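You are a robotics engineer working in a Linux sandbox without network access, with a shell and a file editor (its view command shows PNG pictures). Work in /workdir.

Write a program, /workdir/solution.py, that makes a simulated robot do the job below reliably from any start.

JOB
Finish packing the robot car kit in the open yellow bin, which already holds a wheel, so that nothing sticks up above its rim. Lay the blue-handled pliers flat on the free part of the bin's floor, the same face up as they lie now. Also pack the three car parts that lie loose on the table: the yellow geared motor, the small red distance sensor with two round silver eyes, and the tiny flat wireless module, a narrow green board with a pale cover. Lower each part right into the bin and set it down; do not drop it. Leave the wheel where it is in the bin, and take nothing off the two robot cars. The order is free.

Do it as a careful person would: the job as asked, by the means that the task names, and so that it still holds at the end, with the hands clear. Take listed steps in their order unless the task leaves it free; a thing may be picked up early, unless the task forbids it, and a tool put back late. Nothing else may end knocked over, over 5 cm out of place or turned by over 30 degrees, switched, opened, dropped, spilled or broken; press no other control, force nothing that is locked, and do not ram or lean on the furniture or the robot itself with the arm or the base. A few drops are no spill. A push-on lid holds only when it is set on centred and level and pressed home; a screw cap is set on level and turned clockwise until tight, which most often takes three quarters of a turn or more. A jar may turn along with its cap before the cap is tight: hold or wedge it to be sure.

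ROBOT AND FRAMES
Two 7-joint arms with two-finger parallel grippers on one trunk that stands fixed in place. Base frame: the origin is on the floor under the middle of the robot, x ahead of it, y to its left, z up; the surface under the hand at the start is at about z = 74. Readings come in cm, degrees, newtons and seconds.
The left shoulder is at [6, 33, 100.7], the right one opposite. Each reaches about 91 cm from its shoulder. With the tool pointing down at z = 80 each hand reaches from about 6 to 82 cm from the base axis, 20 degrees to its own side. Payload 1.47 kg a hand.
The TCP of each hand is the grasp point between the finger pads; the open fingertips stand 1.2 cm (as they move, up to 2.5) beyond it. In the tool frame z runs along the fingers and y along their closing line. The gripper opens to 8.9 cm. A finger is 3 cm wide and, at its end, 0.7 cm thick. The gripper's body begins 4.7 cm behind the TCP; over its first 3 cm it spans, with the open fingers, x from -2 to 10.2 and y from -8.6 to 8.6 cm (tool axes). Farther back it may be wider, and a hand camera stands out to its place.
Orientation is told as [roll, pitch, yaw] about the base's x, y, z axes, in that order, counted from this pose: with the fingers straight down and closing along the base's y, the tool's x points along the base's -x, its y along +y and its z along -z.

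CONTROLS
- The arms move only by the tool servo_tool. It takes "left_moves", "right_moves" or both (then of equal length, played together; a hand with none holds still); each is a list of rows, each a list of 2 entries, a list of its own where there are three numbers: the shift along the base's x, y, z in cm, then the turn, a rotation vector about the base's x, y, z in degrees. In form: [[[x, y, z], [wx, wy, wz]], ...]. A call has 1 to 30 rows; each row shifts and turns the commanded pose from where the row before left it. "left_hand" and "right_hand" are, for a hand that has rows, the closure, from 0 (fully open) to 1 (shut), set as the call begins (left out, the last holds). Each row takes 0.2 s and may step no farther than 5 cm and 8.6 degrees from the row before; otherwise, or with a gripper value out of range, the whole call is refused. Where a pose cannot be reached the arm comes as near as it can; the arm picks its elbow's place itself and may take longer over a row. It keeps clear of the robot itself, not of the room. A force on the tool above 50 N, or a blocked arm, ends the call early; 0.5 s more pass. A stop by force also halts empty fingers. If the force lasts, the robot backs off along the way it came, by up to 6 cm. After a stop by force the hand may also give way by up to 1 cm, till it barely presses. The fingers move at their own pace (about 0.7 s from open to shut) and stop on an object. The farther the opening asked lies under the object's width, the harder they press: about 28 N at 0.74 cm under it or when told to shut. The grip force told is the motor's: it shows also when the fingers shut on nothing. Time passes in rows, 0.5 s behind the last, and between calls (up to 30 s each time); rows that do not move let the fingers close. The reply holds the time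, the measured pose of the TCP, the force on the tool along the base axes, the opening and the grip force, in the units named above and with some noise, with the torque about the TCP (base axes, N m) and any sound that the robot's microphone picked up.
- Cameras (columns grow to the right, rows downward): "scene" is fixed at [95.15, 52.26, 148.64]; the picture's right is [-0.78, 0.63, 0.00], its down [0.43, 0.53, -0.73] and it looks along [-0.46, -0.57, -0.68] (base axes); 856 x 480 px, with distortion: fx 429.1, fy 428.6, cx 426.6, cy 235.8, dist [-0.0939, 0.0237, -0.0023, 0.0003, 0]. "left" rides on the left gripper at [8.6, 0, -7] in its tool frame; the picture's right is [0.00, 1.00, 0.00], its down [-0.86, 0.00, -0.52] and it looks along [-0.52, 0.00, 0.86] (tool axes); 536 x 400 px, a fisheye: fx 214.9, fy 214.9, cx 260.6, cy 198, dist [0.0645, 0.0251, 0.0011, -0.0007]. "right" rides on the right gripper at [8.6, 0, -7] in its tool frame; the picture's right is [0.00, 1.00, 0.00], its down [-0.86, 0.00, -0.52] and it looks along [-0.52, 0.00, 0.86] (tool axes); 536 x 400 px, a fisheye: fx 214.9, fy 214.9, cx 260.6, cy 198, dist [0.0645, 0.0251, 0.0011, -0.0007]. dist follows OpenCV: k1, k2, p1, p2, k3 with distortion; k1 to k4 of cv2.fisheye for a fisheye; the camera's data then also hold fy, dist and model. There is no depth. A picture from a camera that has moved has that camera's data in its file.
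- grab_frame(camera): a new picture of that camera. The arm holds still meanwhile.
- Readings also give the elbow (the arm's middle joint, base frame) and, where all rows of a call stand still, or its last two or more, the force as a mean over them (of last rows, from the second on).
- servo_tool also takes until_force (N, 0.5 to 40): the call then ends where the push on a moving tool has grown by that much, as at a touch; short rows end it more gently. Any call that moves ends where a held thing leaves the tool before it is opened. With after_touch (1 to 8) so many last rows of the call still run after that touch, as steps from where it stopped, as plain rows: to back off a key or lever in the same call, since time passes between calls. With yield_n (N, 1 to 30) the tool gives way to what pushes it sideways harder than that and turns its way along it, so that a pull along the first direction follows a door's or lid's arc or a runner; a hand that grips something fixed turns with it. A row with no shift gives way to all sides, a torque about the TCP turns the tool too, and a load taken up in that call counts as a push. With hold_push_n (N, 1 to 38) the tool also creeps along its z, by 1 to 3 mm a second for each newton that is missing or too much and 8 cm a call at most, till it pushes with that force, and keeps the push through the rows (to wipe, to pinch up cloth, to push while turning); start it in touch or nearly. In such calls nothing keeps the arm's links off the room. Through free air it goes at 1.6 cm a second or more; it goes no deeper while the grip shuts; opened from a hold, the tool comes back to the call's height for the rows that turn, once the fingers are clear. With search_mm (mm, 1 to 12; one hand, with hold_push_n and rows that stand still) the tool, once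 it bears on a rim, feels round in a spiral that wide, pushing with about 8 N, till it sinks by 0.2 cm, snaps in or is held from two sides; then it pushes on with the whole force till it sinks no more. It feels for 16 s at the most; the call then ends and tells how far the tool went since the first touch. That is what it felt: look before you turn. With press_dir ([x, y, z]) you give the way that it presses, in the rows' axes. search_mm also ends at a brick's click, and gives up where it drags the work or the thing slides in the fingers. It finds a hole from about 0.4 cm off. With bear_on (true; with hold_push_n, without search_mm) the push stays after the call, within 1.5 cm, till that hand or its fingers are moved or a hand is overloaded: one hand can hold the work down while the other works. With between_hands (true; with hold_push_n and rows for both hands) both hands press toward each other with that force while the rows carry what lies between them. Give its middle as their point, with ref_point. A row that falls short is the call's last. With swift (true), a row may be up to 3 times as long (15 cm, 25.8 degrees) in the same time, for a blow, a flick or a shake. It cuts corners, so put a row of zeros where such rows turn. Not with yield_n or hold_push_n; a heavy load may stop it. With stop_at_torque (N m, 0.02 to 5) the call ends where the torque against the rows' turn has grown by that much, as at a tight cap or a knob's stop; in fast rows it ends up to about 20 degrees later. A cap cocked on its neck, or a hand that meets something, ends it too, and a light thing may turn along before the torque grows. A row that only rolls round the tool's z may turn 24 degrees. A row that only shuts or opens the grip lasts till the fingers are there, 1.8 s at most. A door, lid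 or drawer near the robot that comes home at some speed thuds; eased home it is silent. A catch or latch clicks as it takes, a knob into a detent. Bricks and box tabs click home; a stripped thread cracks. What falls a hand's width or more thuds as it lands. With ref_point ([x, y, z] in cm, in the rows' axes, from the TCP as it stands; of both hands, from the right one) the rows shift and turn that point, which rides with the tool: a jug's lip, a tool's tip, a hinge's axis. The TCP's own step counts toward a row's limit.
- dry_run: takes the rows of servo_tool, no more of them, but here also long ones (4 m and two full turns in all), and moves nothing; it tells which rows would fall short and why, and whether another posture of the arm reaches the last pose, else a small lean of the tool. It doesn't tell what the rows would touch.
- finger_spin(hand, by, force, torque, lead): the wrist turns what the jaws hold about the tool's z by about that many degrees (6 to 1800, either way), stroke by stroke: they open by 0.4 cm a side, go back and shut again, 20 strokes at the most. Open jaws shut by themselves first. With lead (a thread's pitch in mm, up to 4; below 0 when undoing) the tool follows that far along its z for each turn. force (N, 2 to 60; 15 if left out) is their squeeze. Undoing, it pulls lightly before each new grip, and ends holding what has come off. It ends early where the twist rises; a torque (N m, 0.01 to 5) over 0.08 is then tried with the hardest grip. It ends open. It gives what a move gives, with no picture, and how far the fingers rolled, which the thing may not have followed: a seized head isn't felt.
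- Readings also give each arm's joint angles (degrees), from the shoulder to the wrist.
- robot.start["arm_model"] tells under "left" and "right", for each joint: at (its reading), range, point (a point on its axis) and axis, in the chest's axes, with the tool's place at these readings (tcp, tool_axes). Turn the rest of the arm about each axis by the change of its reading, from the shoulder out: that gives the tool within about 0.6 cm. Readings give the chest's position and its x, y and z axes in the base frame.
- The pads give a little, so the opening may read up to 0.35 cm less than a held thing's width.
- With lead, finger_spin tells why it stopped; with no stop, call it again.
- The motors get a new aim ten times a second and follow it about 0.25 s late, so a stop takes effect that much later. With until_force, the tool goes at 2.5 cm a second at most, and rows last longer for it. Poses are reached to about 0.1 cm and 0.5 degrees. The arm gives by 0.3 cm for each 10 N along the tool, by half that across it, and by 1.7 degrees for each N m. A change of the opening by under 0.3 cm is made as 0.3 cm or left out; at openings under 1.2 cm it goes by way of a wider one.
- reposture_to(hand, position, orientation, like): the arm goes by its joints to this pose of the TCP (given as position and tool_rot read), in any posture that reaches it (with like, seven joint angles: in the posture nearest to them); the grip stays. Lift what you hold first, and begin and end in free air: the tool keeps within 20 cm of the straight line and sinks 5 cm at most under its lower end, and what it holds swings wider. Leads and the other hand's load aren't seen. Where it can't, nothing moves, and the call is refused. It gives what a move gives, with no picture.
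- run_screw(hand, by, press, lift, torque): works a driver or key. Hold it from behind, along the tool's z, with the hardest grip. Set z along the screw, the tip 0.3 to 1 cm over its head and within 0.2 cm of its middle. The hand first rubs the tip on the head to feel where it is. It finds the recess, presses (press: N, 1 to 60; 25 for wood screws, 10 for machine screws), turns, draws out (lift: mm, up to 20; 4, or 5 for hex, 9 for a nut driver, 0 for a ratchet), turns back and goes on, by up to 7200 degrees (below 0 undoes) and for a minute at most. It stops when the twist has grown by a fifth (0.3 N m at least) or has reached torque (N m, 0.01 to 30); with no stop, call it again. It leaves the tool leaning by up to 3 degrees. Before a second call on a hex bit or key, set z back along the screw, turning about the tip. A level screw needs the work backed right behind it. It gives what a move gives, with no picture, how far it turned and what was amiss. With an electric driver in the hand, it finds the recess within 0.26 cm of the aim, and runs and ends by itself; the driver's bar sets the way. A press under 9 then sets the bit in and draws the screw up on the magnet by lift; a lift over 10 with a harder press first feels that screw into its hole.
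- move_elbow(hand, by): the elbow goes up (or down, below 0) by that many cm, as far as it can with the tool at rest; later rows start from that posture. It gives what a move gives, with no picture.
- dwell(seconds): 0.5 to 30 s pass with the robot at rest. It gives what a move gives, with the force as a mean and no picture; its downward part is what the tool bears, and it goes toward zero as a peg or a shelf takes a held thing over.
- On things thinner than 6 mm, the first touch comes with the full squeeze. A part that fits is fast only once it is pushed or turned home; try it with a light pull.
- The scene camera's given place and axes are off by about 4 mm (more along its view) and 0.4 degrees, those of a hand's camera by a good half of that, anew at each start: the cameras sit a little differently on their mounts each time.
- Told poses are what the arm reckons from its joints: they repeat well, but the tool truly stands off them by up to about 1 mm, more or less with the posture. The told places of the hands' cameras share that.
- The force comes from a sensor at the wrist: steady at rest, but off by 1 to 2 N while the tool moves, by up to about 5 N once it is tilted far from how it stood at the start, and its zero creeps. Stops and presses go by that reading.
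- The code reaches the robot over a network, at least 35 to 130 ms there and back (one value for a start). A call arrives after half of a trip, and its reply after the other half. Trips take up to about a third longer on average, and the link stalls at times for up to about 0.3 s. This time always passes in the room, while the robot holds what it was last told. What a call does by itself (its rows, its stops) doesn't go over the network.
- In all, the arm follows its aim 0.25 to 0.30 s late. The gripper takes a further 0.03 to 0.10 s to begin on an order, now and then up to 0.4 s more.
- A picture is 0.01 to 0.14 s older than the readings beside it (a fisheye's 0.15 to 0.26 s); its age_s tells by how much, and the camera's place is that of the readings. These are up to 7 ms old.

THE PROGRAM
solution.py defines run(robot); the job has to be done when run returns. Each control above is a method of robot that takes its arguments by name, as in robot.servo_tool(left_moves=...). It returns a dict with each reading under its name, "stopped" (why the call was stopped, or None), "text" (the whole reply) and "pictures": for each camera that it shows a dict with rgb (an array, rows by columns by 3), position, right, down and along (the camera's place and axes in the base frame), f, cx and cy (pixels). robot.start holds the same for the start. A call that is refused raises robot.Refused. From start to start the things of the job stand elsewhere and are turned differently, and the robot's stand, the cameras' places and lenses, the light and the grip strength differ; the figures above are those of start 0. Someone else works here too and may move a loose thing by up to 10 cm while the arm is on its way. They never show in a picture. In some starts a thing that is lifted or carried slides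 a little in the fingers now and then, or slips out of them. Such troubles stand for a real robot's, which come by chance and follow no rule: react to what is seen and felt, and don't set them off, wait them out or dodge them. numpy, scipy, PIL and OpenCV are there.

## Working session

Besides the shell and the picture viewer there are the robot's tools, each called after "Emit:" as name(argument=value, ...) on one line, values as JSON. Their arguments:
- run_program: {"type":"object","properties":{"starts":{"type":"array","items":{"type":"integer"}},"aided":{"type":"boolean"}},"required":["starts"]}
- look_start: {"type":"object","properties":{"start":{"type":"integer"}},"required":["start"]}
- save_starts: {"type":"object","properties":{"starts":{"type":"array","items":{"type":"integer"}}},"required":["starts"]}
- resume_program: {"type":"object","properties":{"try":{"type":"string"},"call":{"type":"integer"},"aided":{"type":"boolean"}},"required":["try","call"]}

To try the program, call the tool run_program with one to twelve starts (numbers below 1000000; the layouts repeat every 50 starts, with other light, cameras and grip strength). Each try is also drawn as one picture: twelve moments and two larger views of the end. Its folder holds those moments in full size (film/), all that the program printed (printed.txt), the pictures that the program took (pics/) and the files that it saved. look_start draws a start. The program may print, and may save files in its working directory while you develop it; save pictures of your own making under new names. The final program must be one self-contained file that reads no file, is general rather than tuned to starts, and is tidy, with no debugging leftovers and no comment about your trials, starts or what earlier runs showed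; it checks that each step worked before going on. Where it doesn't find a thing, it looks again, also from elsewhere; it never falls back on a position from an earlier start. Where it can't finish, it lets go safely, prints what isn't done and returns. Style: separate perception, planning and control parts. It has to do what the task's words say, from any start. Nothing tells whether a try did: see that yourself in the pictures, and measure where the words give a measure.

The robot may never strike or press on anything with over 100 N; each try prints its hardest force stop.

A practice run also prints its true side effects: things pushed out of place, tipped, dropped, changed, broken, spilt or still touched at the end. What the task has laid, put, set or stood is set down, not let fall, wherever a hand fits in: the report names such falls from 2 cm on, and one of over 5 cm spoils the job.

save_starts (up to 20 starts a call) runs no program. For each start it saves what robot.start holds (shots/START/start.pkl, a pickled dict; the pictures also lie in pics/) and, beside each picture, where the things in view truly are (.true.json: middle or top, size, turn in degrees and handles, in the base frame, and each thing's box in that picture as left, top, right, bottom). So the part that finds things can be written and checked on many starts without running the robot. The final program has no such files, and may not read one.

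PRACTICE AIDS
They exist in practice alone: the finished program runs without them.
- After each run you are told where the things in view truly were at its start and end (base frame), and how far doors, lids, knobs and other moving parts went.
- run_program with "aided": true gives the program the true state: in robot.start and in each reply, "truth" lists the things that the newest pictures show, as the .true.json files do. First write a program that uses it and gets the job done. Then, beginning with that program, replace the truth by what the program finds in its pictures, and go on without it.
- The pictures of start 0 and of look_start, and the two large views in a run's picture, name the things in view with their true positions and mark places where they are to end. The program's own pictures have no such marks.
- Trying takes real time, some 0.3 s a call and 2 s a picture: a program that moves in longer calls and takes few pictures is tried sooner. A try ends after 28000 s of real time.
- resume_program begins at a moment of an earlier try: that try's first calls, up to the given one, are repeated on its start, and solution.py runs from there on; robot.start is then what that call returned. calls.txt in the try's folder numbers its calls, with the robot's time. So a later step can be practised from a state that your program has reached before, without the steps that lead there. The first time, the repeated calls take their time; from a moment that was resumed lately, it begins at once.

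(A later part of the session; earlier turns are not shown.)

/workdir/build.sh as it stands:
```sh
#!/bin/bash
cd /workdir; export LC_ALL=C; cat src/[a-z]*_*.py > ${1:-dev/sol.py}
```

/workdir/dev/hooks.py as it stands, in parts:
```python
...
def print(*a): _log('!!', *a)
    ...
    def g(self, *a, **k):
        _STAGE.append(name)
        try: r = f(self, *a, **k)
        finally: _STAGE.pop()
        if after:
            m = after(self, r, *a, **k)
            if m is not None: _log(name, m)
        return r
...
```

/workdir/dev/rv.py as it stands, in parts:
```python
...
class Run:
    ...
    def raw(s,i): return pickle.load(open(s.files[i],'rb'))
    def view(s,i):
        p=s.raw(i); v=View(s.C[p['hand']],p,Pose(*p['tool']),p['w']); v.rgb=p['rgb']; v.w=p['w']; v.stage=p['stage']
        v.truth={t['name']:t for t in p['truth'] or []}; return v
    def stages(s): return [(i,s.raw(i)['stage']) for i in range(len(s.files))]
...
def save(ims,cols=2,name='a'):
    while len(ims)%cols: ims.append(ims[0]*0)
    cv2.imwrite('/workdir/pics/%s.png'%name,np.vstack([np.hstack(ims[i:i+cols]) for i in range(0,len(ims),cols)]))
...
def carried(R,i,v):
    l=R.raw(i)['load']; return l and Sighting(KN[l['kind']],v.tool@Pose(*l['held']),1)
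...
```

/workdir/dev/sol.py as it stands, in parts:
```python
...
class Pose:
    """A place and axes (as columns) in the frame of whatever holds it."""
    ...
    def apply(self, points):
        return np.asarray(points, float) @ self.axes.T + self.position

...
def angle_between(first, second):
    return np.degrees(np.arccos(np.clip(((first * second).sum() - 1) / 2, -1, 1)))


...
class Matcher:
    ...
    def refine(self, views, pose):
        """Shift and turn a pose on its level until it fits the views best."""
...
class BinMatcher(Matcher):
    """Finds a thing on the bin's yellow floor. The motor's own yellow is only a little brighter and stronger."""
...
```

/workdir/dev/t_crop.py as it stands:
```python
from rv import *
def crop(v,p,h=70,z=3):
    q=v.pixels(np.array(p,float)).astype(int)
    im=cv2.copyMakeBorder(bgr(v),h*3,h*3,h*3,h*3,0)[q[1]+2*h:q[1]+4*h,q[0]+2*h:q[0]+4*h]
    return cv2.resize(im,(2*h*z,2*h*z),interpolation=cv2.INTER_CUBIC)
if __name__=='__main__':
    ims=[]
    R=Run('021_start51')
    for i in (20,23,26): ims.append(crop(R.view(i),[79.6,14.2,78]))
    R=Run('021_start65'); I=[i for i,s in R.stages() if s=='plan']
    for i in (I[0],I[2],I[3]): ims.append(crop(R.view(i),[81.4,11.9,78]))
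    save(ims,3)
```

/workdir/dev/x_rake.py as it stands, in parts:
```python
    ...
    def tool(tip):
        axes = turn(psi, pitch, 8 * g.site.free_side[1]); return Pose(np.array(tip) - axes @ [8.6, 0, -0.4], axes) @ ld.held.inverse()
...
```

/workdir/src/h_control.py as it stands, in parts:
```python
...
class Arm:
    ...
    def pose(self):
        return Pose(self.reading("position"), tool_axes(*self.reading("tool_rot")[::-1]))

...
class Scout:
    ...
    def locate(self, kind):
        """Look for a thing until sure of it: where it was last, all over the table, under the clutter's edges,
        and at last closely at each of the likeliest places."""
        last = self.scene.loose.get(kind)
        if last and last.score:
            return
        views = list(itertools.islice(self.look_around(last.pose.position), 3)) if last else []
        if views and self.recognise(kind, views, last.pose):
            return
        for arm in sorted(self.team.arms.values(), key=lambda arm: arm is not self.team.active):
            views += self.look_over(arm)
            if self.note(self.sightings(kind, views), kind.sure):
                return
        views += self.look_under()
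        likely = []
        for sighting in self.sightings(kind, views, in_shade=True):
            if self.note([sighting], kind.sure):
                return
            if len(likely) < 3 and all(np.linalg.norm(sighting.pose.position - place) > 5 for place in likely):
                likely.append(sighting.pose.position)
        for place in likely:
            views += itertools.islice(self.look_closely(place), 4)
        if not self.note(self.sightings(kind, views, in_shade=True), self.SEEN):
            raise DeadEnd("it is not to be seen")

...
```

Emit:
run_program(starts=[150,153,154,155,156,158,159,160], aided=true)

```text
start 150: the program ran to its end; ended at 451 s after 211 calls; force stops 0; side effects: none; picture: runs/034_start150/film.png
truly, at the start (base frame, cm): pliers middle [70.7, 2.8, 74.8], turned 136.0 degrees; parts bin top [46.0, 10.0, 74.4], turned 0.0 degrees; wireless module middle [76.0, 24.9, 74.3], turned 48.0 degrees; parts bin middle [46.0, 10.0, 80.2], turned 0.0 degrees; geared motor middle [44.5, -20.7, 75.1], turned -172.0 degrees; distance sensor middle [79.8, -9.9, 74.9], turned 125.0 degrees; spare wheel middle [49.4, 15.5, 75.6], turned -90.0 degrees; marker pen middle [63.0, 26.0, 74.9], turned -70.0 degrees; empty tape core middle [63.5, -15.5, 74.9], turned -90.0 degrees; cross screwdriver middle [62.5, 43.0, 75.5], turned -78.0 degrees
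truly, at the end (base frame, cm): pliers middle [44.3, 8.5, 75.2], turned 81.0 degrees; parts bin top [46.0, 10.0, 74.4], turned 0.0 degrees; wireless module middle [49.9, 2.2, 74.7], turned -170.0 degrees; parts bin middle [46.0, 10.0, 80.2], turned 0.0 degrees; geared motor middle [48.8, 9.1, 75.5], turned -138.0 degrees; distance sensor middle [48.1, 4.3, 75.3], turned 2.0 degrees
truly, parts that move: kitchen scale tare button slides from 0 (shut) to 2 (open) mm: -0 at the start, -0 to -0 on the way, -0 at the end; tester plunger slides from 0 (shut) to 8 (open) mm: -0 at the start, -0 to -0 on the way, -0 at the end; test wheel turns from 0 (shut) to 360 (open) degrees: -0 at the start, -0 to -0 on the way, -0 at the end; voltage dial turns from 0 (shut) to 270 (open) degrees: 0 at the start, 0 to 0 on the way, 0 at the end; supply switch turns from -12 (shut) to 12 (open) degrees: -12 at the start, -12 to -12 on the way, -12 at the end; upload button slides from 0 (shut) to 1 (open) mm: -0 at the start, -0 to -0 on the way, -0 at the end; drive wheel turns from 0 (shut) to 360 (open) degrees: -0 at the start, -0 to -0 on the way, -0 at the end

start 153: the program ran to its end; ended at 512 s after 234 calls; force stops 0; side effects: none; picture: runs/034_start153/film.png
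truly, at the start (base frame, cm): pliers middle [66.7, 7.2, 74.8], turned -179.0 degrees; parts bin top [46.0, 5.0, 74.4], turned 0.0 degrees; wireless module middle [75.2, 22.2, 74.3], turned -4.0 degrees; parts bin middle [46.0, 5.0, 80.2], turned 0.0 degrees; geared motor middle [57.7, -22.3, 75.1], turned -178.0 degrees; distance sensor middle [83.2, 9.3, 74.9], turned 1.0 degrees; spare wheel middle [49.4, 10.5, 75.6], turned -90.0 degrees; marker pen middle [63.0, 21.0, 74.9], turned -70.0 degrees; cross screwdriver middle [62.5, 38.0, 75.5], turned -78.0 degrees
truly, at the end (base frame, cm): pliers middle [44.0, 3.2, 75.2], turned 83.0 degrees; parts bin top [46.0, 5.0, 74.4], turned 0.0 degrees; wireless module middle [49.6, -2.8, 74.7], turned -167.0 degrees; parts bin middle [46.0, 5.0, 80.2], turned 0.0 degrees; geared motor middle [49.4, 3.9, 75.5], turned 134.0 degrees; distance sensor middle [49.6, -1.5, 75.5], turned 4.0 degrees
truly, parts that move: kitchen scale tare button slides from 0 (shut) to 2 (open) mm: -0 at the start, -0 to -0 on the way, -0 at the end; tester plunger slides from 0 (shut) to 8 (open) mm: -0 at the start, -0 to -0 on the way, -0 at the end; test wheel turns from 0 (shut) to 360 (open) degrees: -0 at the start, -0 to -0 on the way, -0 at the end; voltage dial turns from 0 (shut) to 270 (open) degrees: 0 at the start, 0 to 0 on the way, 0 at the end; upload button slides from 0 (shut) to 1 (open) mm: -0 at the start, -0 to -0 on the way, -0 at the end; drive wheel turns from 0 (shut) to 360 (open) degrees: -0 at the start, -0 to -0 on the way, -0 at the end; caster fork turns from 0 (shut) to 360 (open) degrees: -0.3 at the start, -0.3 to -0.3 on the way, -0.3 at the end; caster wheel turns from 0 (shut) to 360 (open) degrees: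 2.8 at the start, 2.8 to 2.8 on the way, 2.8 at the end

start 154: the program ran to its end; ended at 541 s after 286 calls; force stops 0; side effects: spare motor was dropped, not set down; picture: runs/034_start154/film.png
truly, at the start (base frame, cm): pliers middle [54.6, -6.4, 74.8], turned 82.0 degrees; parts bin top [41.0, 5.0, 74.4], turned 0.0 degrees; wireless module middle [74.0, 15.6, 74.3], turned 146.0 degrees; parts bin middle [41.0, 5.0, 80.2], turned 0.0 degrees; geared motor middle [35.6, -16.3, 75.1], turned -104.0 degrees; distance sensor middle [74.9, -9.8, 74.9], turned -147.0 degrees; spare wheel middle [44.4, 10.5, 75.6], turned -90.0 degrees; marker pen middle [58.0, 21.0, 74.9], turned -70.0 degrees; empty tape core middle [58.5, -20.5, 74.9], turned -90.0 degrees
truly, at the end (base frame, cm): pliers middle [39.0, 4.0, 75.2], turned 84.0 degrees; parts bin middle [41.0, 5.0, 80.2], turned 0.0 degrees; geared motor middle [14.4, -12.0, 5.7], turned -84.0 degrees; distance sensor middle [44.7, 0.8, 75.3], turned -173.0 degrees; kitchen scale tare button middle [37.4, 63.5, 75.9], slid to -0.0 (shut 0.0, open 0.2)
truly, parts that move: kitchen scale tare button slides from 0 (shut) to 2 (open) mm: -0 at the start, -0 to -0 on the way, -0 at the end; tester plunger slides from 0 (shut) to 8 (open) mm: -0 at the start, -0 to -0 on the way, -0 at the end; test wheel turns from 0 (shut) to 360 (open) degrees: -0 at the start, -0 to -0 on the way, -0 at the end; upload button slides from 0 (shut) to 1 (open) mm: -0 at the start, -0 to -0 on the way, -0 at the end; drive wheel turns from 0 (shut) to 360 (open) degrees: -0 at the start, -0 to -0 on the way, -0 at the end; run button slides from 0 (shut) to 2 (open) mm: -0 at the start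, -0 to -0 on the way, -0 at the end

start 155: the program ran to its end; ended at 522 s after 228 calls; force stops 0; side effects: pliers was dropped, not set down; pliers was let fall 15 cm into its place; picture: runs/034_start155/film.png
truly, at the start (base frame, cm): pliers middle [63.9, 10.1, 74.8], turned -14.0 degrees; parts bin top [46.0, 10.0, 74.4], turned 0.0 degrees; wireless module middle [81.8, 17.3, 74.3], turned 130.0 degrees; parts bin middle [46.0, 10.0, 80.2], turned 0.0 degrees; geared motor middle [47.2, -36.6, 75.1], turned -145.0 degrees; distance sensor middle [79.6, 1.6, 74.9], turned -83.0 degrees; spare wheel middle [49.4, 15.5, 75.6], turned -90.0 degrees; empty tape core middle [63.5, -15.5, 74.9], turned -90.0 degrees; marker pen middle [63.0, 26.0, 74.9], turned -70.0 degrees; tester plunger middle [67.5, -22.3, 75.9], slid to -0.0 (shut 0.0, open 0.8); battery tester middle [67.5, -26.5, 75.3], turned -90.0 degrees; insulating tape middle [69.0, -9.0, 74.9], turned -90.0 degrees
truly, at the end (base frame, cm): pliers middle [43.6, 7.1, 75.2], turned -72.0 degrees; parts bin top [46.1, 10.0, 74.4], turned 0.0 degrees; wireless module middle [48.2, 3.4, 74.7], turned 57.0 degrees; parts bin middle [46.1, 10.0, 80.2], turned 0.0 degrees; geared motor middle [49.4, 9.0, 75.5], turned -136.0 degrees; distance sensor middle [42.5, 2.6, 75.3], turned -177.0 degrees
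truly, parts that move: tester plunger slides from 0 (shut) to 8 (open) mm: -0 at the start, -0 to -0 on the way, -0 at the end; kitchen scale tare button slides from 0 (shut) to 2 (open) mm: -0 at the start, -0 to -0 on the way, -0 at the end; test wheel turns from 0 (shut) to 360 (open) degrees: -0 at the start, -0 to -0 on the way, -0 at the end; voltage dial turns from 0 (shut) to 270 (open) degrees: 0 at the start, 0 to 0 on the way, 0 at the end; supply switch turns from -12 (shut) to 12 (open) degrees: -12 at the start, -12 to -12 on the way, -12 at the end; upload button slides from 0 (shut) to 1 (open) mm: -0 at the start, -0 to -0 on the way, -0 at the end; drive wheel turns from 0 (shut) to 360 (open) degrees: -0 at the start, -0 to -0 on the way, -0 at the end

start 156: the program ran to its end; ended at 392 s after 180 calls; force stops 0; side effects: b sonar was dropped, not set down; distance sensor was let fall 14 cm into its place; picture: runs/034_start156/film.png
truly, at the start (base frame, cm): pliers middle [61.9, 12.7, 74.8], turned 163.0 degrees; parts bin top [41.0, 15.0, 74.4], turned 0.0 degrees; wireless module middle [83.6, 5.0, 74.3], turned 94.0 degrees; parts bin middle [41.0, 15.0, 80.2], turned 0.0 degrees; geared motor middle [43.3, -24.2, 75.1], turned 122.0 degrees; distance sensor middle [75.0, 14.9, 74.9], turned -47.0 degrees; marker pen middle [58.0, 31.0, 74.9], turned -70.0 degrees; empty tape core middle [58.5, -10.5, 74.9], turned -90.0 degrees; spare wheel middle [44.4, 20.5, 75.6], turned -90.0 degrees; cross screwdriver middle [57.5, 48.0, 75.5], turned -78.0 degrees; tester plunger middle [62.5, -17.3, 75.9], slid to -0.0 (shut 0.0, open 0.8); insulating tape middle [64.0, -4.0, 74.9], turned -90.0 degrees; battery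 tester middle [62.5, -21.5, 75.3], turned -90.0 degrees
truly, at the end (base frame, cm): pliers middle [38.9, 13.6, 75.2], turned 84.0 degrees; parts bin top [41.0, 15.0, 74.4], turned 0.0 degrees; wireless module middle [42.5, 10.2, 74.7], turned -20.0 degrees; parts bin middle [41.0, 15.0, 80.2], turned 0.0 degrees; geared motor middle [44.2, 14.6, 75.5], turned -87.0 degrees; distance sensor middle [45.1, 12.4, 75.3], turned -1.0 degrees; sponge middle [48.5, -59.0, 75.6]
truly, parts that move: tester plunger slides from 0 (shut) to 8 (open) mm: -0 at the start, -0 to -0 on the way, -0 at the end; test wheel turns from 0 (shut) to 360 (open) degrees: -0 at the start, -0 to -0 on the way, -0 at the end; voltage dial turns from 0 (shut) to 270 (open) degrees: 0 at the start, 0 to 0 on the way, 0 at the end; supply switch turns from -12 (shut) to 12 (open) degrees: -12 at the start, -12 to -12 on the way, -12 at the end; temperature dial turns from 0 (shut) to 270 (open) degrees: 0 at the start, 0 to 0 on the way, 0 at the end; drive wheel turns from 0 (shut) to 360 (open) degrees: -0 at the start, -0 to -0 on the way, -0 at the end

start 158: the program ran to its end; ended at 694 s after 355 calls; force stops 0; side effects: a radio was dropped, not set down; wireless module was let fall 14 cm into its place; picture: runs/034_start158/film.png
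truly, at the start (base frame, cm): pliers middle [53.6, 3.9, 74.8], turned 77.0 degrees; parts bin top [41.0, 10.0, 74.4], turned 0.0 degrees; wireless module middle [70.5, 23.1, 74.3], turned 168.0 degrees; parts bin middle [41.0, 10.0, 80.2], turned 0.0 degrees; geared motor middle [61.8, -1.8, 75.1], turned 124.0 degrees; distance sensor middle [72.5, 3.9, 74.9], turned 110.0 degrees; spare wheel middle [44.4, 15.5, 75.6], turned -90.0 degrees; marker pen middle [58.0, 26.0, 74.9], turned -70.0 degrees; cross screwdriver middle [57.5, 43.0, 75.5], turned -78.0 degrees; empty tape core middle [58.5, -15.5, 74.9], turned -90.0 degrees; tester plunger middle [62.5, -22.3, 75.9], slid to -0.0 (shut 0.0, open 0.8)
truly, at the end (base frame, cm): pliers middle [38.0, 8.5, 75.2], turned 95.0 degrees; parts bin top [41.0, 10.0, 74.4], turned 0.0 degrees; wireless module middle [63.2, 19.6, 74.3], turned 174.0 degrees; parts bin middle [41.0, 10.0, 80.2], turned 0.0 degrees; geared motor middle [43.8, 9.2, 75.5], turned -90.0 degrees; distance sensor middle [44.6, 5.4, 75.3], turned 177.0 degrees; kitchen scale tare button middle [37.4, 68.5, 75.9], slid to -0.0 (shut 0.0, open 0.2); sponge middle [48.5, -64.0, 75.6]
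truly, parts that move: tester plunger slides from 0 (shut) to 8 (open) mm: -0 at the start, -0 to -0 on the way, -0 at the end; kitchen scale tare button slides from 0 (shut) to 2 (open) mm: -0 at the start, -0 to -0 on the way, -0 at the end; test wheel turns from 0 (shut) to 360 (open) degrees: -0 at the start, -0 to -0 on the way, -0 at the end; voltage dial turns from 0 (shut) to 270 (open) degrees: 0 at the start, 0 to 0 on the way, 0 at the end; supply switch turns from -12 (shut) to 12 (open) degrees: -12 at the start, -12 to -12 on the way, -12 at the end; upload button slides from 0 (shut) to 1 (open) mm: -0 at the start, -0 to -0 on the way, -0 at the end; drive wheel turns from 0 (shut) to 360 (open) degrees: -0 at the start, -0 to -0 on the way, -0 at the end

start 159: the program ran to its end; ended at 456 s after 197 calls; force stops 0; side effects: pliers was dropped, not set down; pliers was let fall 6 cm into its place; picture: runs/034_start159/film.png
truly, at the start (base frame, cm): pliers middle [70.7, 4.1, 74.8], turned 36.0 degrees; parts bin top [46.0, 10.0, 74.4], turned 0.0 degrees; wireless module middle [75.8, 33.9, 74.3], turned -152.0 degrees; parts bin middle [46.0, 10.0, 80.2], turned 0.0 degrees; geared motor middle [47.5, -33.5, 75.1], turned 21.0 degrees; distance sensor middle [79.9, -15.3, 74.9], turned 96.0 degrees; spare wheel middle [49.4, 15.5, 75.6], turned -90.0 degrees
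truly, at the end (base frame, cm): pliers middle [44.0, 8.3, 75.2], turned -79.0 degrees; parts bin top [46.4, 10.0, 74.4], turned 0.0 degrees; wireless module middle [50.0, 2.2, 74.7], turned 13.0 degrees; parts bin middle [46.4, 10.0, 80.2], turned 0.0 degrees; geared motor middle [50.1, 6.4, 75.5], turned 138.0 degrees; distance sensor middle [42.6, 1.5, 75.3], turned -179.0 degrees
truly, parts that move: kitchen scale tare button slides from 0 (shut) to 2 (open) mm: -0 at the start, -0 to -0 on the way, -0 at the end; tester plunger slides from 0 (shut) to 8 (open) mm: -0 at the start, -0 to -0 on the way, -0 at the end; test wheel turns from 0 (shut) to 360 (open) degrees: -0 at the start, -0 to -0 on the way, -0 at the end; voltage dial turns from 0 (shut) to 270 (open) degrees: 0 at the start, 0 to 0 on the way, 0 at the end; supply switch turns from -12 (shut) to 12 (open) degrees: -12 at the start, -12 to -12 on the way, -12 at the end; upload button slides from 0 (shut) to 1 (open) mm: -0 at the start, -0 to -0 on the way, -0 at the end; drive wheel turns from 0 (shut) to 360 (open) degrees: -0 at the start, -0 to -0 on the way, -0 at the end; run button slides from 0 (shut) to 2 (open) mm: -0 at the start, -0 to -0 on the way, -0 at the end

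start 160: the program ran to its end; ended at 510 s after 229 calls; force stops 0; side effects: pliers tipped; picture: runs/034_start160/film.png
truly, at the start (base frame, cm): pliers middle [63.6, 8.6, 74.8], turned -1.0 degrees; parts bin top [41.0, 10.0, 74.4], turned 0.0 degrees; wireless module middle [71.7, 35.2, 74.3], turned 126.0 degrees; parts bin middle [41.0, 10.0, 80.2], turned 0.0 degrees; geared motor middle [35.9, -11.8, 75.1], turned -144.0 degrees; distance sensor middle [72.7, -11.4, 74.9], turned 26.0 degrees; spare wheel middle [44.4, 15.5, 75.6], turned -90.0 degrees; marker pen middle [58.0, 26.0, 74.9], turned -70.0 degrees; cross screwdriver middle [57.5, 43.0, 75.5], turned -78.0 degrees
truly, at the end (base frame, cm): pliers middle [37.5, 8.5, 75.2], turned 82.0 degrees; parts bin top [41.0, 10.0, 74.4], turned 0.0 degrees; wireless module middle [44.4, 1.8, 74.7], turned -159.0 degrees; parts bin middle [41.0, 10.0, 80.2], turned 0.0 degrees; geared motor middle [44.5, 9.0, 75.5], turned 137.0 degrees; distance sensor middle [42.6, 2.2, 75.6], turned 165.0 degrees; kitchen scale tare button middle [37.4, 68.5, 75.9], slid to -0.0 (shut 0.0, open 0.2); sponge middle [48.5, -64.0, 75.6]
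truly, parts that move: kitchen scale tare button slides from 0 (shut) to 2 (open) mm: -0 at the start, -0 to -0 on the way, -0 at the end; tester plunger slides from 0 (shut) to 8 (open) mm: -0 at the start, -0 to -0 on the way, -0 at the end; test wheel turns from 0 (shut) to 360 (open) degrees: -0 at the start, -0 to -0 on the way, -0 at the end; voltage dial turns from 0 (shut) to 270 (open) degrees: 0 at the start, 0 to 0 on the way, 0 at the end; supply switch turns from -12 (shut) to 12 (open) degrees: -12 at the start, -12 to -12 on the way, -12 at the end; upload button slides from 0 (shut) to 1 (open) mm: -0 at the start, -0 to -0 on the way, -0 at the end; drive wheel turns from 0 (shut) to 360 (open) degrees: -0 at the start, -0 to -0 on the way, -0 at the end; caster wheel turns from 0 (shut) to 360 (open) degrees: 2.8 at the start, 2.8 to 2.8 on the way, 2.8 at the end
```

```bash
cd /workdir; for s in 150 153 154 155 156 158 159 160; do echo "== $s"; grep -A7 "INJECT" runs/034_start$s/log.txt | cut -c1-170; grep '!!' runs/034_start$s/log.txt | tail -n +3 | cut -c1-150; done
```

```text
== 150
[ 94|50] !! INJECT slip at [76.03 24.96 81.99]
[104|51]   setback it slipped out of the fingers in carry
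[104|51] !! wireless module: it slipped out of the fingers
[117|65] confirm #16 False not packed bin [46.05 10.06] -0.1 true [46.0, 10.0] 0.0
[134|83] search #17-22 0.70 [76.2 25. ]
[134|83] plan wirele left site [0.  0.  1.6] flip 1 skew 0 tilt 10 lean 0 play 1.0 strain 0.35 cost 1.55 lvl 0.4 -> [ 3.75 -6.75] [-170.   10.   20.]
[158|88] close_in #23 0.84 err [-0.02  0.09 -0.05] -1 tilt 0/0
[168|93]   setback the fingers closed to 0.0 cm in pinch
[172|95] !! wireless module: the fingers closed to 0.0 cm
[451|209] !! Everything is packed.
== 153
[173|75] !! INJECT slip at [68.69  4.52 82.02]
[181|76]   setback it slipped out of the fingers in carry
[181|76] !! pliers: it slipped out of the fingers
[198|90] confirm #19 False not packed bin [46.15  5.06] -0.5 true [46.0, 5.0] 0.0
[218|108] search #20-25 0.89 [66.87  5.79]
[218|108] plan pliers left site [-2.   -1.92  1.44] flip 1 skew 0 tilt 0 lean 0 play 0.6 strain 0.00 cost 1.85 lvl 0.4 -> [-0.75 -3.75] [-90.   0. -10.]
[235|113] close_in #26 0.89 err [-0.17  0.18  0.  ] -1 tilt 1/0
[248|119] pinch w 1.50 held [ 2.22 -1.7   1.86]
[512|232] !! Everything is packed.
== 154
[230|102] !! INJECT slip at [39.09 -8.87 91.9 ]
[236|103]   setback it slipped out of the fingers in stow
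[236|103] !! geared motor: it slipped out of the fingers
[251|117] confirm #22 False not packed bin [40.94  5.72] -0.3 true [41.0, 5.0] 0.0
[383|212] search #23-45 0.53 [ 85.55 -18.61]
[468|257]   setback there is no room for the hand at it in 
[468|257] !! geared motor: there is no room for the hand at it
[468|257] plan distan right site [0.  0.  1.6] flip -1 skew 0 tilt 10 lean 0 play 1.0 strain 0.36 cost 0.96 lvl 0.4 -> [ 3.5 -4. ] [-170.   10.   10.]
[468|257] !! geared motor: there is no room for the hand at it
[541|284] !! Not done: geared motor
== 155
[370|167] !! INJECT slip at [45.18 10.53 91.75]
[373|168]   setback it slipped out of the fingers in stow
[373|168] !! pliers: it slipped out of the fingers
[380|173] confirm #38 True err [ 0.24 -0.29  0.  ] -1 tilt 1/0 at [-1.56 -2.79  1.2 ] bin [46.14  9.84] -0.0 true [46.1, 10.0] 0.0
[380|173] plan geared right site [0.5  0.   1.83] flip 1 skew 0 tilt 20 lean 0 play 1.0 strain 0.32 cost 2.19 lvl 0.4 -> [ 3.  -1.5] [130.  20. -15.]
[398|179] close_in #39 0.83 err [ 0.02 -0.17  0.  ] -1 tilt 0/0
[410|185] pinch w 1.84 held [-0.76  0.    1.65]
[416|186] carry w 1.84 q [ 28.  21.  26. 104. -41.  52. 122.] elbow z 126
[373|168] !! pliers: it slipped out of the fingers
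[522|226] !! Everything is packed.
== 156
[379|171] !! INJECT slip at [43.59 11.65 91.98]
[383|172]   setback it slipped out of the fingers in stow
[383|172] !! distance sensor: it slipped out of the fingers
[389|177] confirm #32 True err [ 0.03 -0.12  0.  ] 1 tilt 17/17 at [ 4.04 -2.77  1.3 ] bin [41.11 15.08] -0.3 true [41.0, 15.0] 0.0
[392|178] !! Everything is packed.
[383|172] !! distance sensor: it slipped out of the fingers
[392|178] !! Everything is packed.
== 158
[100|51] !! INJECT slip at [63.84 17.52 91.79]
[105|52]   setback it slipped out of the fingers in stow
[105|52] !! wireless module: it slipped out of the fingers
[120|66] confirm #16 False not packed bin [41.07  9.94] 0.0 true [41.0, 10.0] 0.0
[361|212] search #17-49 0.54 [84.51 33.73]
[459|257]   setback there is no room for the hand at it in 
[459|257] !! wireless module: there is no room for the hand at it
[501|277] plan pliers left site [-2.   -1.92  1.44] flip -1 skew 0 tilt 30 lean 10 play 0.6 strain 1.55 cost 4.05 lvl 0.4 -> [-1.   -2.75] [110.  25.  20.]
[459|257] !! wireless module: there is no room for the hand at it
[694|353] !! Not done: wireless module
== 159
[234|97] !! INJECT slip at [46.78 10.78 83.72]
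[242|99]   setback it slipped out of the fingers in stow
[242|99] !! pliers: it slipped out of the fingers
[248|104] confirm #22 True err [ 0.12 -0.29  0.  ] -0 tilt 1/0 at [-1.04 -1.88  1.2 ] bin [45.94 10.02] -0.1 true [46.4, 10.0] 0.0
[248|104] plan geared right site [0.5  0.   1.83] flip 1 skew 0 tilt 10 lean 0 play 1.0 strain 0.08 cost 3.69 lvl 0.4 -> [ 3.25 -2.  ] [-130.   20.   15.]
[266|110] close_in #23 0.80 err [-0.12  0.09  0.  ] 0 tilt 0/0
[272|112]   setback stopped in row 14 (right hand): the force on the tool change in pinch
[276|114] !! geared motor: stopped in row 14 (right hand): the force on the tool changed by as much as was asked; the commanded pose now lies on the row's line, as far al
[276|114] !! geared motor: stopped in row 14 (right hand): the force on the tool changed by as much as was asked; the commanded pose now lies on the r
[456|195] !! Everything is packed.
== 160
[231|94] !! INJECT slip at [57.67 11.35 91.68]
[237|95]   setback it slipped out of the fingers in stow
[237|95] !! pliers: it slipped out of the fingers
[251|109] confirm #25 False not packed bin [41.08 10.07] -0.7 true [41.0, 10.0] 0.0
[270|127] search #26-31 0.80 [63.91 15.12]
[270|127] plan pliers left site [-2.   -1.92  1.44] flip 1 skew 0 tilt 10 lean 0 play 0.6 strain 0.43 cost 1.83 lvl 0.4 -> [-0.75 -3.75] [-90.  10. -10.]
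[284|132] close_in #32 0.77 err [-1.04 -1.68  0.  ] -2 tilt 179/0
[290|134]   setback stopped in row 14 (left hand): the force on the tool changed in pinch
[294|136] !! pliers: stopped in row 14 (left hand): the force on the tool changed by as much as was asked; the commanded pose now lies on the row's li
[510|227] !! Everything is packed.
```

```bash
cd /workdir/dev && cat > t_158.py <<'E'
from rv import *
from t_crop import crop
R=Run('034_start158'); ims=[]
C=[]
for i,s in R.stages():
    if 16<i<50:
        r=R.raw(i); t=[t for t in r['truth'] or [] if t['name']=='wireless module']
        if t: C.append((np.linalg.norm(np.array(r['position'])-t[0]['centre']),i,t[0]))
C.sort(key=lambda c:c[0]); print([(round(c[0]),c[1]) for c in C]); print(C[0][2])
for c in C[:2]+C[len(C)//2:][:1]: ims.append(crop(R.view(c[1]),c[2]['centre'],40,5))
R=Run('034_start160')
for i in (26,32): ims.append(crop(R.view(i),[63.9,15.1,75],100,2))
R=Run('034_start153')
ims.append(crop(R.view(26),[66.9,5.8,75],100,2))
save(ims,3)
E
python t_158.py; grep -A14 "INJECT" ../runs/034_start160/log.txt | tail -7 | cut -c1-170;  grep -B1 -A8 "close_in #23" ../runs/034_start159/log.txt | cut -c1-170
```

```text
[(20, 48), (20, 46), (21, 40), (21, 30), (21, 32), (23, 49), (23, 34), (23, 44), (24, 33), (26, 35), (30, 41), (30, 43), (31, 36), (33, 45), (35, 31), (35, 47), (36, 37), (38, 42), (39, 21), (39, 29), (42, 18), (43, 22), (44, 20), (45, 38), (45, 17), (47, 19), (49, 27), (52, 28), (54, 26), (63, 39), (68, 24), (70, 23), (71, 25)]
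{'name': 'wireless module', 'centre': [63.2, 19.6, 74.3], 'size': [4.1, 2.5, 0.5], 'yaw': 174.0, 'tilt': 180, 'foot_top_z': [74.0, 74.5]}
[294|136] !! pliers: stopped in row 14 (left hand): the force on the tool changed by as much as was asked; the commanded pose now lies on the row's line, as far along as 
[307|147] search #33-35 0.77 [63.52 14.71]
[307|147] plan pliers left site [-2.   -1.92  1.44] flip -1 skew 0 tilt 0 lean 0 play 0.6 strain 0.13 cost 1.95 lvl 0.4 -> [-0.75 -3.75] [90.  0. 10.]
[322|152] close_in #36 0.75 err [-1.91 -1.47  0.  ] 11 tilt 179/0
[335|158] pinch w 1.50 held [-2.12  1.73  1.82]
[345|160] carry w 1.47 q [ 15.   3.  20. 121.   5.  64. -58.] elbow z 130
[346|162]   held #37 w 1.47 err [ 1.43 -0.22 -0.07] 2 tilt 170/10
[248|104] plan geared right site [0.5  0.   1.83] flip 1 skew 0 tilt 10 lean 0 play 1.0 strain 0.08 cost 3.69 lvl 0.4 -> [ 3.25 -2.  ] [-130.   20.   15.]
[266|110] close_in #23 0.80 err [-0.12  0.09  0.  ] 0 tilt 0/0
[272|112]   setback stopped in row 14 (right hand): the force on the tool change in pinch
[276|114] !! geared motor: stopped in row 14 (right hand): the force on the tool changed by as much as was asked; the commanded pose now lies on the row's line, as far al
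[289|125] search #24-26 0.77 [ 44.41 -37.63]
[289|125] plan geared right site [0.5  0.   1.83] flip -1 skew 0 tilt 20 lean 0 play 1.0 strain 0.32 cost 4.31 lvl 0.4 -> [ 2.75 -4.5 ] [-120.   20.   15.]
[305|130] close_in #27 0.87 err [0.09 0.05 0.  ] -1 tilt 0/0
[318|136] pinch w 1.85 held [0.08 0.   2.1 ]
[323|137] carry w 1.85 q [ 26.  10.  18. 121. -26.  28.   6.] elbow z 129
[325|139]   held #28 w 1.85 err [ 0.   -0.05  0.07] 1 tilt 14/14
```

View /workdir/pics/a.png

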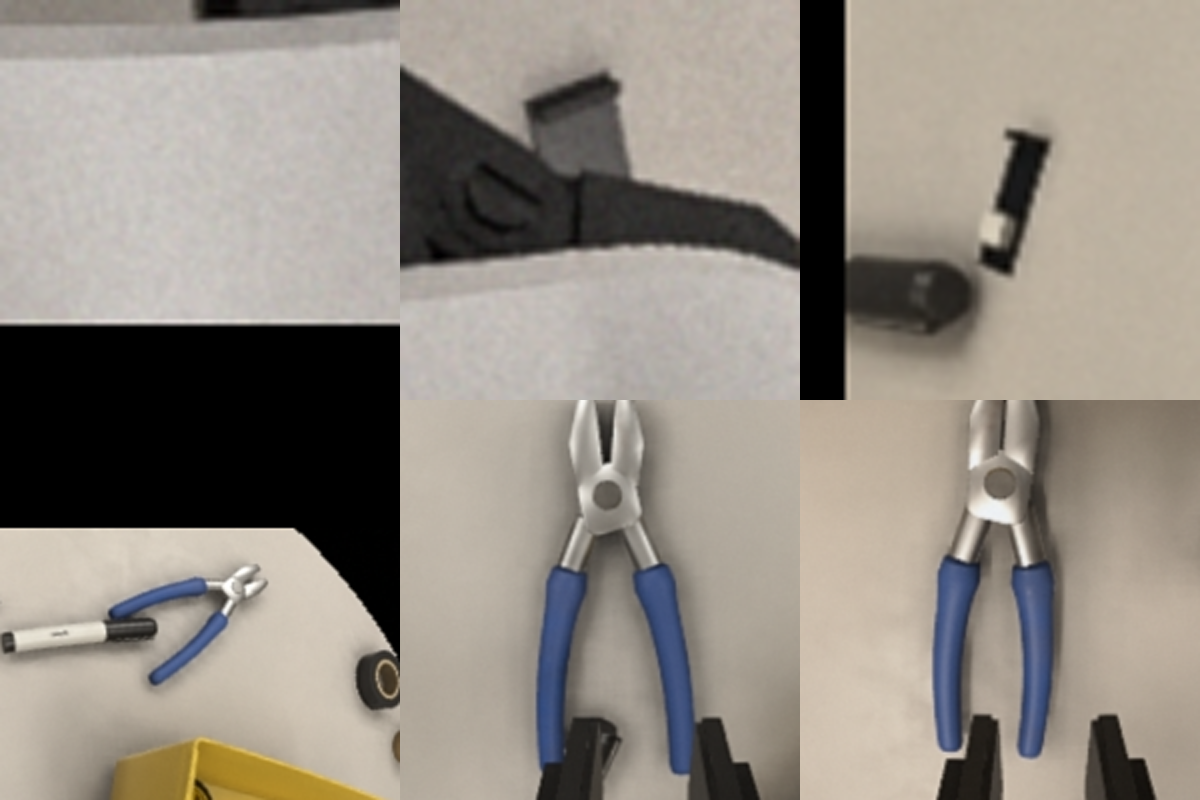

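```bash
cd /workdir && grep -H "\] search" runs/0{26,27,28,29,30,32,33}_*/log.txt | cut -c6-100 | awk '{for(i=1;i<=NF;i++) if($i ~ /^#/) {print $1,$i,$(i+1),$(i+2),$(i+3),$(i+4)}}' | sort -k3,3n | head -20; grep -H "close_in #" runs/0{26,27,28,29,30,32,33}_*/log.txt | cut -c6-100 | awk '{for(i=1;i<=NF;i++) if($i ~ /^#/) {print $1,$i,$(i+1)}}' | sort -k3,3n | head -5; grep -h survey runs/0{26,28,30}_start{7,57,107}/log.txt 2>/dev/null | cut -c1-200
```

```text
026_start15/log.txt:[348|201] #24-47 0.60 [76.54 20.36] 
026_start15/log.txt:[666|377] #63-85 0.65 [78.38 24.08] 
030_start107/log.txt:[204|127] #12-33 0.67 [76.12 18.46] 
027_start57/log.txt:[187|122] #12-32 0.69 [76.11 18.73] 
028_start57/log.txt:[188|122] #12-32 0.69 [76.11 18.68] 
030_start116/log.txt:[248|114] #19-21 0.69 [ 35.53 -21.64]
026_start7/log.txt:[210|133] #12-34 0.70 [76.17 18.69] 
026_start1/log.txt:[250|126] #26-28 0.73 [67.78 21.87] 
030_start107/log.txt:[447|222] #49-51 0.75 [65.71 27.56] 
026_start15/log.txt:[853|469] #101-103 0.76 [74.05 14.77] 
032_start115/log.txt:[480|216] #43-45 0.76 [ 27.1 -29.06]
032_start116/log.txt:[436|198] #34-42 0.76 [65.55 5.65] 
028_start51/log.txt:[263|126] #26-28 0.77 [77.58 8.95] 
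030_start115/log.txt:[257|122] #25-27 0.77 [81.71 12.05] 
033_start26/log.txt:[365|158] #36-38 0.78 [84.8 11.79] 
030_start116/log.txt:[468|206] #33-41 0.79 [79.41 3.86] 
033_start21/log.txt:[256|119] #24-26 0.79 [71.54 20.31] 
026_start7/log.txt:[418|228] #50-52 0.80 [65.43 27.97] 
028_start57/log.txt:[397|216] #48-50 0.80 [67.43 25.58] 
028_start65/log.txt:[235|115] #24-26 0.80 [70.61 22.45] 
032_start116/log.txt:[459|203] #43 0.64
030_start106/log.txt:[121|59] #17 0.70
033_start25/log.txt:[445|174] #43 0.71
033_start22/log.txt:[344|139] #27 0.73
028_start51/log.txt:[582|275] #56 0.75
[ 46|38] survey [31.02 15.03] -0.1 true [31.0, 15.0] 0.0 wheel [3.25 5.25] plie 0.89 [54.67 12.97] | gear 0.68 [ 35.04 -17.12] | wire - | dist 0.89 [ 61.68 -14.33]
[ 43|38] survey [31.08 15.08] -0.4 true [31.0, 15.0] 0.0 wheel [3.25 5.25] wire - | plie 0.91 [54.8 13.1] | gear 0.72 [ 35.29 -16.99] | dist 0.88 [ 61.78 -14.22]
[ 44|38] survey [31.16 14.97] -0.3 true [31.0, 15.0] 0.0 wheel [3.  5.5] wire - | plie 0.91 [54.9  12.85] | gear 0.74 [ 35.15 -17.2 ] | dist 0.88 [ 61.69 -14.28]
```

```bash
cd /workdir && cat src/e_bin.py; grep -h "closed to 0.0\|does not lie\|not where it was\|stopped in row" runs/0{21,27,28,29,30,32,33,34}_*/log.txt | grep '!!' | cut -c1-90 | sed 's/.*!! //' | sort | uniq -c
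```

```text
def yellow_outline(view, carried=None):
    """Rays along the outline of the large yellow patches, where neither hand, load nor frame cuts it."""
    hand = view.fingers | (view.patch(carried, 8) if carried else False)
    light, red, blue = np.moveaxis(view.colour, -1, 0)
    yellow = np.exp(light - 0.3 * red - 0.2 * blue) * ((np.exp(red) + 1) / 2 - np.exp(blue))
    mask = view.visible & (blue < -0.22) & (red > -0.05) & (red < 0.4)
    mask &= yellow > 0.45 * cv2.dilate(yellow, np.ones((5, 5), np.uint8))
    mask = cv2.morphologyEx(mask.astype(np.uint8), cv2.MORPH_CLOSE, np.ones((5, 5), np.uint8))
    _, labels, stats, _ = cv2.connectedComponentsWithStats(mask)
    areas = stats[labels, cv2.CC_STAT_AREA] * mask
    mask = areas > max(1200, 0.15 * areas.max())
    joined = (mask | (cv2.dilate(hand.astype(np.uint8), disc(3)) > 0)).astype(np.uint8)
    columns, rows = np.vstack(cv2.findContours(joined, cv2.RETR_EXTERNAL, cv2.CHAIN_APPROX_NONE)[0])[::4, 0].T
    inner = cv2.erode((view.visible & ~hand).astype(np.uint8), disc(5), borderValue=0) > 0
    return view.rays[rows, columns][inner[rows, columns]]


def edge_gaps(pose, origins, rays):
    """How far each ray passes from the nearest of those edges that form the bin's silhouette."""
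    origins, rays = pose.inverse().apply(origins), (rays @ pose.axes)[:, None]
    facing = np.einsum("efk,nk->nef", BIN_EDGE_FACES[..., :3], origins) - BIN_EDGE_FACES[..., 3]
    silhouette = (facing.prod(-1) < 0) | (np.abs(facing).min(-1) < 1.0)
    starts, runs = origins[:, None] - BIN_EDGES[:, 0], BIN_EDGES[:, 1] - BIN_EDGES[:, 0]
    starts = starts - (starts * rays).sum(-1, keepdims=True) * rays
    runs = runs - (runs * rays).sum(-1, keepdims=True) * rays
    share = np.clip((starts * runs).sum(-1) / ((runs * runs).sum(-1) + 1e-9), 0, 1)
    return np.where(silhouette, np.linalg.norm(starts - share[..., None] * runs, axis=-1), 100.0).min(1)


def fit_bin(views, guesses, scales, carried=None):
    """The bin's pose whose edges best follow the yellow outlines, and the share of them that it explains.

    Among fits that are about as good, the one from the first guess is taken.
    """
    outlines = [yellow_outline(view, carried) for view in views]
    rays = np.vstack(outlines)
    origins = np.vstack([np.tile(view.pose.position, (len(part), 1)) for view, part in zip(views, outlines)])
    if len(rays) < 30:
        return None, 0.0

    def gaps(values, thinning=1):
        return edge_gaps(flat_pose(*values[:2], 5 * values[2]), origins[::thinning], rays[::thinning])

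    def settle(values, scale, thinning):
        simplex = values + np.vstack([np.zeros(3), scale * np.eye(3)])
        return minimize(lambda trial: np.log1p((gaps(trial, thinning) / scale) ** 2).mean(), values, method="Nelder-Mead",
                        options={"initial_simplex": simplex, "xatol": 0.05 * scale, "fatol": 1.0})

    results = []
    for guess in guesses:
        values = np.r_[guess.position[:2], bearing(guess.axes[:, 0]) / 5]
        for scale in scales:
            result = settle(values, scale, 1 + len(rays) // 400)
            values = result.x
        results.append(result)
    best = min(results, key=lambda item: item.fun + 0.1 * (item is not results[0]))
    values = settle(best.x, scales[-1], 1).x
    return flat_pose(*values[:2], 5 * values[2]), float((gaps(values) < 0.4).mean())


def refit_bin(view, pose, carried):
    """The pose of a bin that may have been moved, from one view close above it, or None."""
    for spread, scales in ((1.5, (0.6, 0.2)), (7.0, (3.0, 1.0, 0.2))):
        guesses = [pose.shifted(shift) for shift in lattice([0, -spread, spread], [0, -spread, spread], [0])]
        found, share = fit_bin([view], guesses, scales, carried)
        if share > 0.75:
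            return found
    return None


def find_bin(views):
    """The bin's pose from several views, or None."""
    places = np.vstack([view.ground((likeness("yellow", view.colour) > 0.6) & view.visible, 6.0) for view in views])
    if len(places) < 2000:
        return None
    middle = np.median(places, axis=0)
    guesses = [flat_pose(middle[0], middle[1], yaw) for yaw in range(0, 360, 45)]
    pose, share = fit_bin(views, guesses, (3.0, 1.0, 0.25))
    return pose if share > 0.5 else None


def find_wheel(views, bin_pose):
    """The middle of the dark tyre in the bin, in the bin's frame."""
    middles = lattice(steps(-3.75, 3.75, 0.25), steps(-8, 8, 0.25), [WHEEL_HEIGHT])
    tyre = np.array([heading(angle) for angle in range(0, 360, 20)]) * (WHEEL_RADIUS - 0.3)
    points = bin_pose.apply(middles[:, None] + tyre)
    votes = np.zeros(len(middles))
    for view in views:
        if np.linalg.norm((view.pose.position - bin_pose.position)[:2]) < 25:
            values = sample(view.layers, view.pixels(points))
            votes += (ramp(values[..., 0], -0.7, -1.2) * ramp(values[..., 2], -0.8, -0.4) * (values[..., 3] > 0.99)).mean(1)
    return middles[np.argmax(votes), :2]

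      1 distance sensor: the fingers closed to 0.0 cm
      1 geared motor: it does not lie as it did
      1 geared motor: stopped in row 14 (right hand): the force on the tool changed b
      5 geared motor: the fingers closed to 0.0 cm
      1 pliers: stopped in row 14 (left hand): the force on the tool changed by as mu
      4 wireless module: the fingers closed to 0.0 cm
```

```bash
cd /workdir && sed -i 's/if not self.note(self.sightings(kind, views, in_shade=True), self.SEEN):/if not self.note(self.sightings(kind, views, in_shade=True), 0.95 * kind.sure):/' src/h_control.py && ./build.sh && cat > dev/t_load.py <<'E'
from rv import *
import sys
for name in sys.argv[1:]:
    R=Run(name)
    for i,s in R.stages():
        if s!='stow': continue
        v=R.view(i); c=carried(R,i,v); m=BinMatcher(c.kind); f=m.refine([v],c.pose)
        rng=np.random.default_rng(i); out=''
        for sh,ang in ((1.5,0),(-1.5,0),(0,35),(0,-35)):
            site=v.tool.apply([0,0,2]); Rm=Rotation.from_rotvec(v.tool.axes[:,1]*ang,degrees=True).as_matrix()
            p=Pose(site+Rm@(c.pose.position-site)+sh*v.tool.axes[:,0]*[1,1,0],Rm@c.pose.axes); g=m.refine([v],p)
            out+=' | %.2f %.1f'%(g.score,np.linalg.norm((g.pose.position-c.pose.position)[:2]))
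        print(c.kind.name[:4],'%.2f'%f.score,'%.2f'%np.linalg.norm(f.pose.position-c.pose.position),'%3.0f'%angle_between(f.pose.axes,c.pose.axes),name,i,out)
E
cd dev; ls -d ../runs/0{28,29,30,32,33,34}_* | xargs -n1 basename > /tmp/names; (python t_load.py $(sed -n '1~2p' /tmp/names) > /tmp/l1 & python t_load.py $(sed -n '2~2p' /tmp/names) > /tmp/l2; wait); cat /tmp/l1 /tmp/l2 > /tmp/l; wc -l /tmp/l; for k in dist gear plie wire; do grep ^$k /tmp/l | sort -k2,2n | head -4;  grep ^$k /tmp/l | sort -k3,3n | tail -3; echo; done
```

```text
139 /tmp/l
dist 0.36 0.60   1 032_start116 44  | 0.37 1.6 | 0.35 0.4 | 0.39 1.6 | 0.31 0.7
dist 0.43 1.40   6 034_start160 43  | 0.38 1.2 | 0.34 1.7 | 0.32 0.7 | 0.40 1.2
dist 0.56 0.21   6 033_start23 31  | 0.43 2.1 | 0.49 2.0 | 0.53 0.2 | 0.66 0.4
dist 0.66 0.11   1 033_start21 46  | 0.65 0.7 | 0.71 0.6 | 0.66 1.0 | 0.67 0.4
dist 0.82 0.77   2 030_start110 29  | 0.49 1.2 | 0.82 0.8 | 0.50 0.4 | 0.47 0.2
dist 0.74 0.89   1 030_start105 28  | 0.74 0.9 | 0.59 1.6 | 0.76 0.9 | 0.72 1.0
dist 0.43 1.40   6 034_start160 43  | 0.38 1.2 | 0.34 1.7 | 0.32 0.7 | 0.40 1.2

gear 0.53 0.56   6 033_start24 29  | 0.47 0.8 | 0.31 1.9 | 0.21 0.9 | 0.43 0.2
gear 0.55 0.21   3 034_start159 28  | 0.32 3.1 | 0.55 0.7 | 0.63 1.1 | 0.59 0.4
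gear 0.61 0.33   1 030_start115 49  | 0.63 0.4 | 0.61 0.5 | 0.63 1.1 | 0.68 0.5
gear 0.63 0.42   1 030_start105 25  | 0.62 0.1 | 0.61 0.1 | 0.64 1.0 | 0.69 0.4
gear 0.68 0.48   3 032_start101 39  | 0.68 0.4 | 0.50 1.1 | 0.29 0.9 | 0.55 0.3
gear 0.53 0.56   6 033_start24 29  | 0.47 0.8 | 0.31 1.9 | 0.21 0.9 | 0.43 0.2
gear 0.66 0.60   4 028_start51 53  | 0.69 0.5 | 0.45 0.8 | 0.41 0.5 | 0.56 0.3

plie 0.71 0.06   1 030_start117 19  | 0.71 0.1 | 0.71 0.1 | 0.52 1.2 | 0.70 1.2
plie 0.71 0.07   0 030_start112 31  | 0.71 0.1 | 0.71 0.1 | 0.37 1.1 | 0.71 1.7
plie 0.71 0.17   0 034_start153 27  | 0.70 0.2 | 0.71 0.1 | 0.53 1.7 | 0.58 0.2
plie 0.71 0.48   1 030_start105 22  | 0.71 0.3 | 0.71 0.5 | 0.44 0.7 | 0.62 0.3
plie 0.74 0.37   1 033_start24 26  | 0.74 0.4 | 0.74 0.3 | 0.62 0.9 | 0.65 0.6
plie 0.71 0.48   1 030_start105 22  | 0.71 0.3 | 0.71 0.5 | 0.44 0.7 | 0.62 0.3
plie 0.74 0.61   1 034_start158 68  | 0.75 0.1 | 0.75 0.1 | 0.59 0.8 | 0.71 0.6

wire 0.66 0.04  17 030_start110 16  | 0.25 1.9 | 0.66 0.1 | 0.40 0.9 | 0.57 0.8
wire 0.69 0.08  17 034_start160 19  | 0.32 2.2 | 0.69 0.1 | 0.42 0.6 | 0.67 0.9
wire 0.69 0.27   3 030_start117 16  | 0.70 0.3 | 0.70 0.3 | 0.64 0.3 | 0.65 0.2
wire 0.73 0.23   9 028_start57 52  | 0.72 0.2 | 0.73 0.3 | 0.67 0.6 | 0.65 0.3
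wire 0.77 0.33   7 033_start24 23  | 0.77 0.3 | 0.38 1.2 | 0.80 0.2 | 0.56 0.1
wire 0.78 0.51  11 030_start106 18  | 0.78 0.5 | 0.78 0.5 | 0.74 0.3 | 0.79 0.8
wire 0.82 0.66  12 030_start112 25  | 0.82 0.7 | 0.38 1.0 | 0.83 0.6 | 0.67 0.5
```

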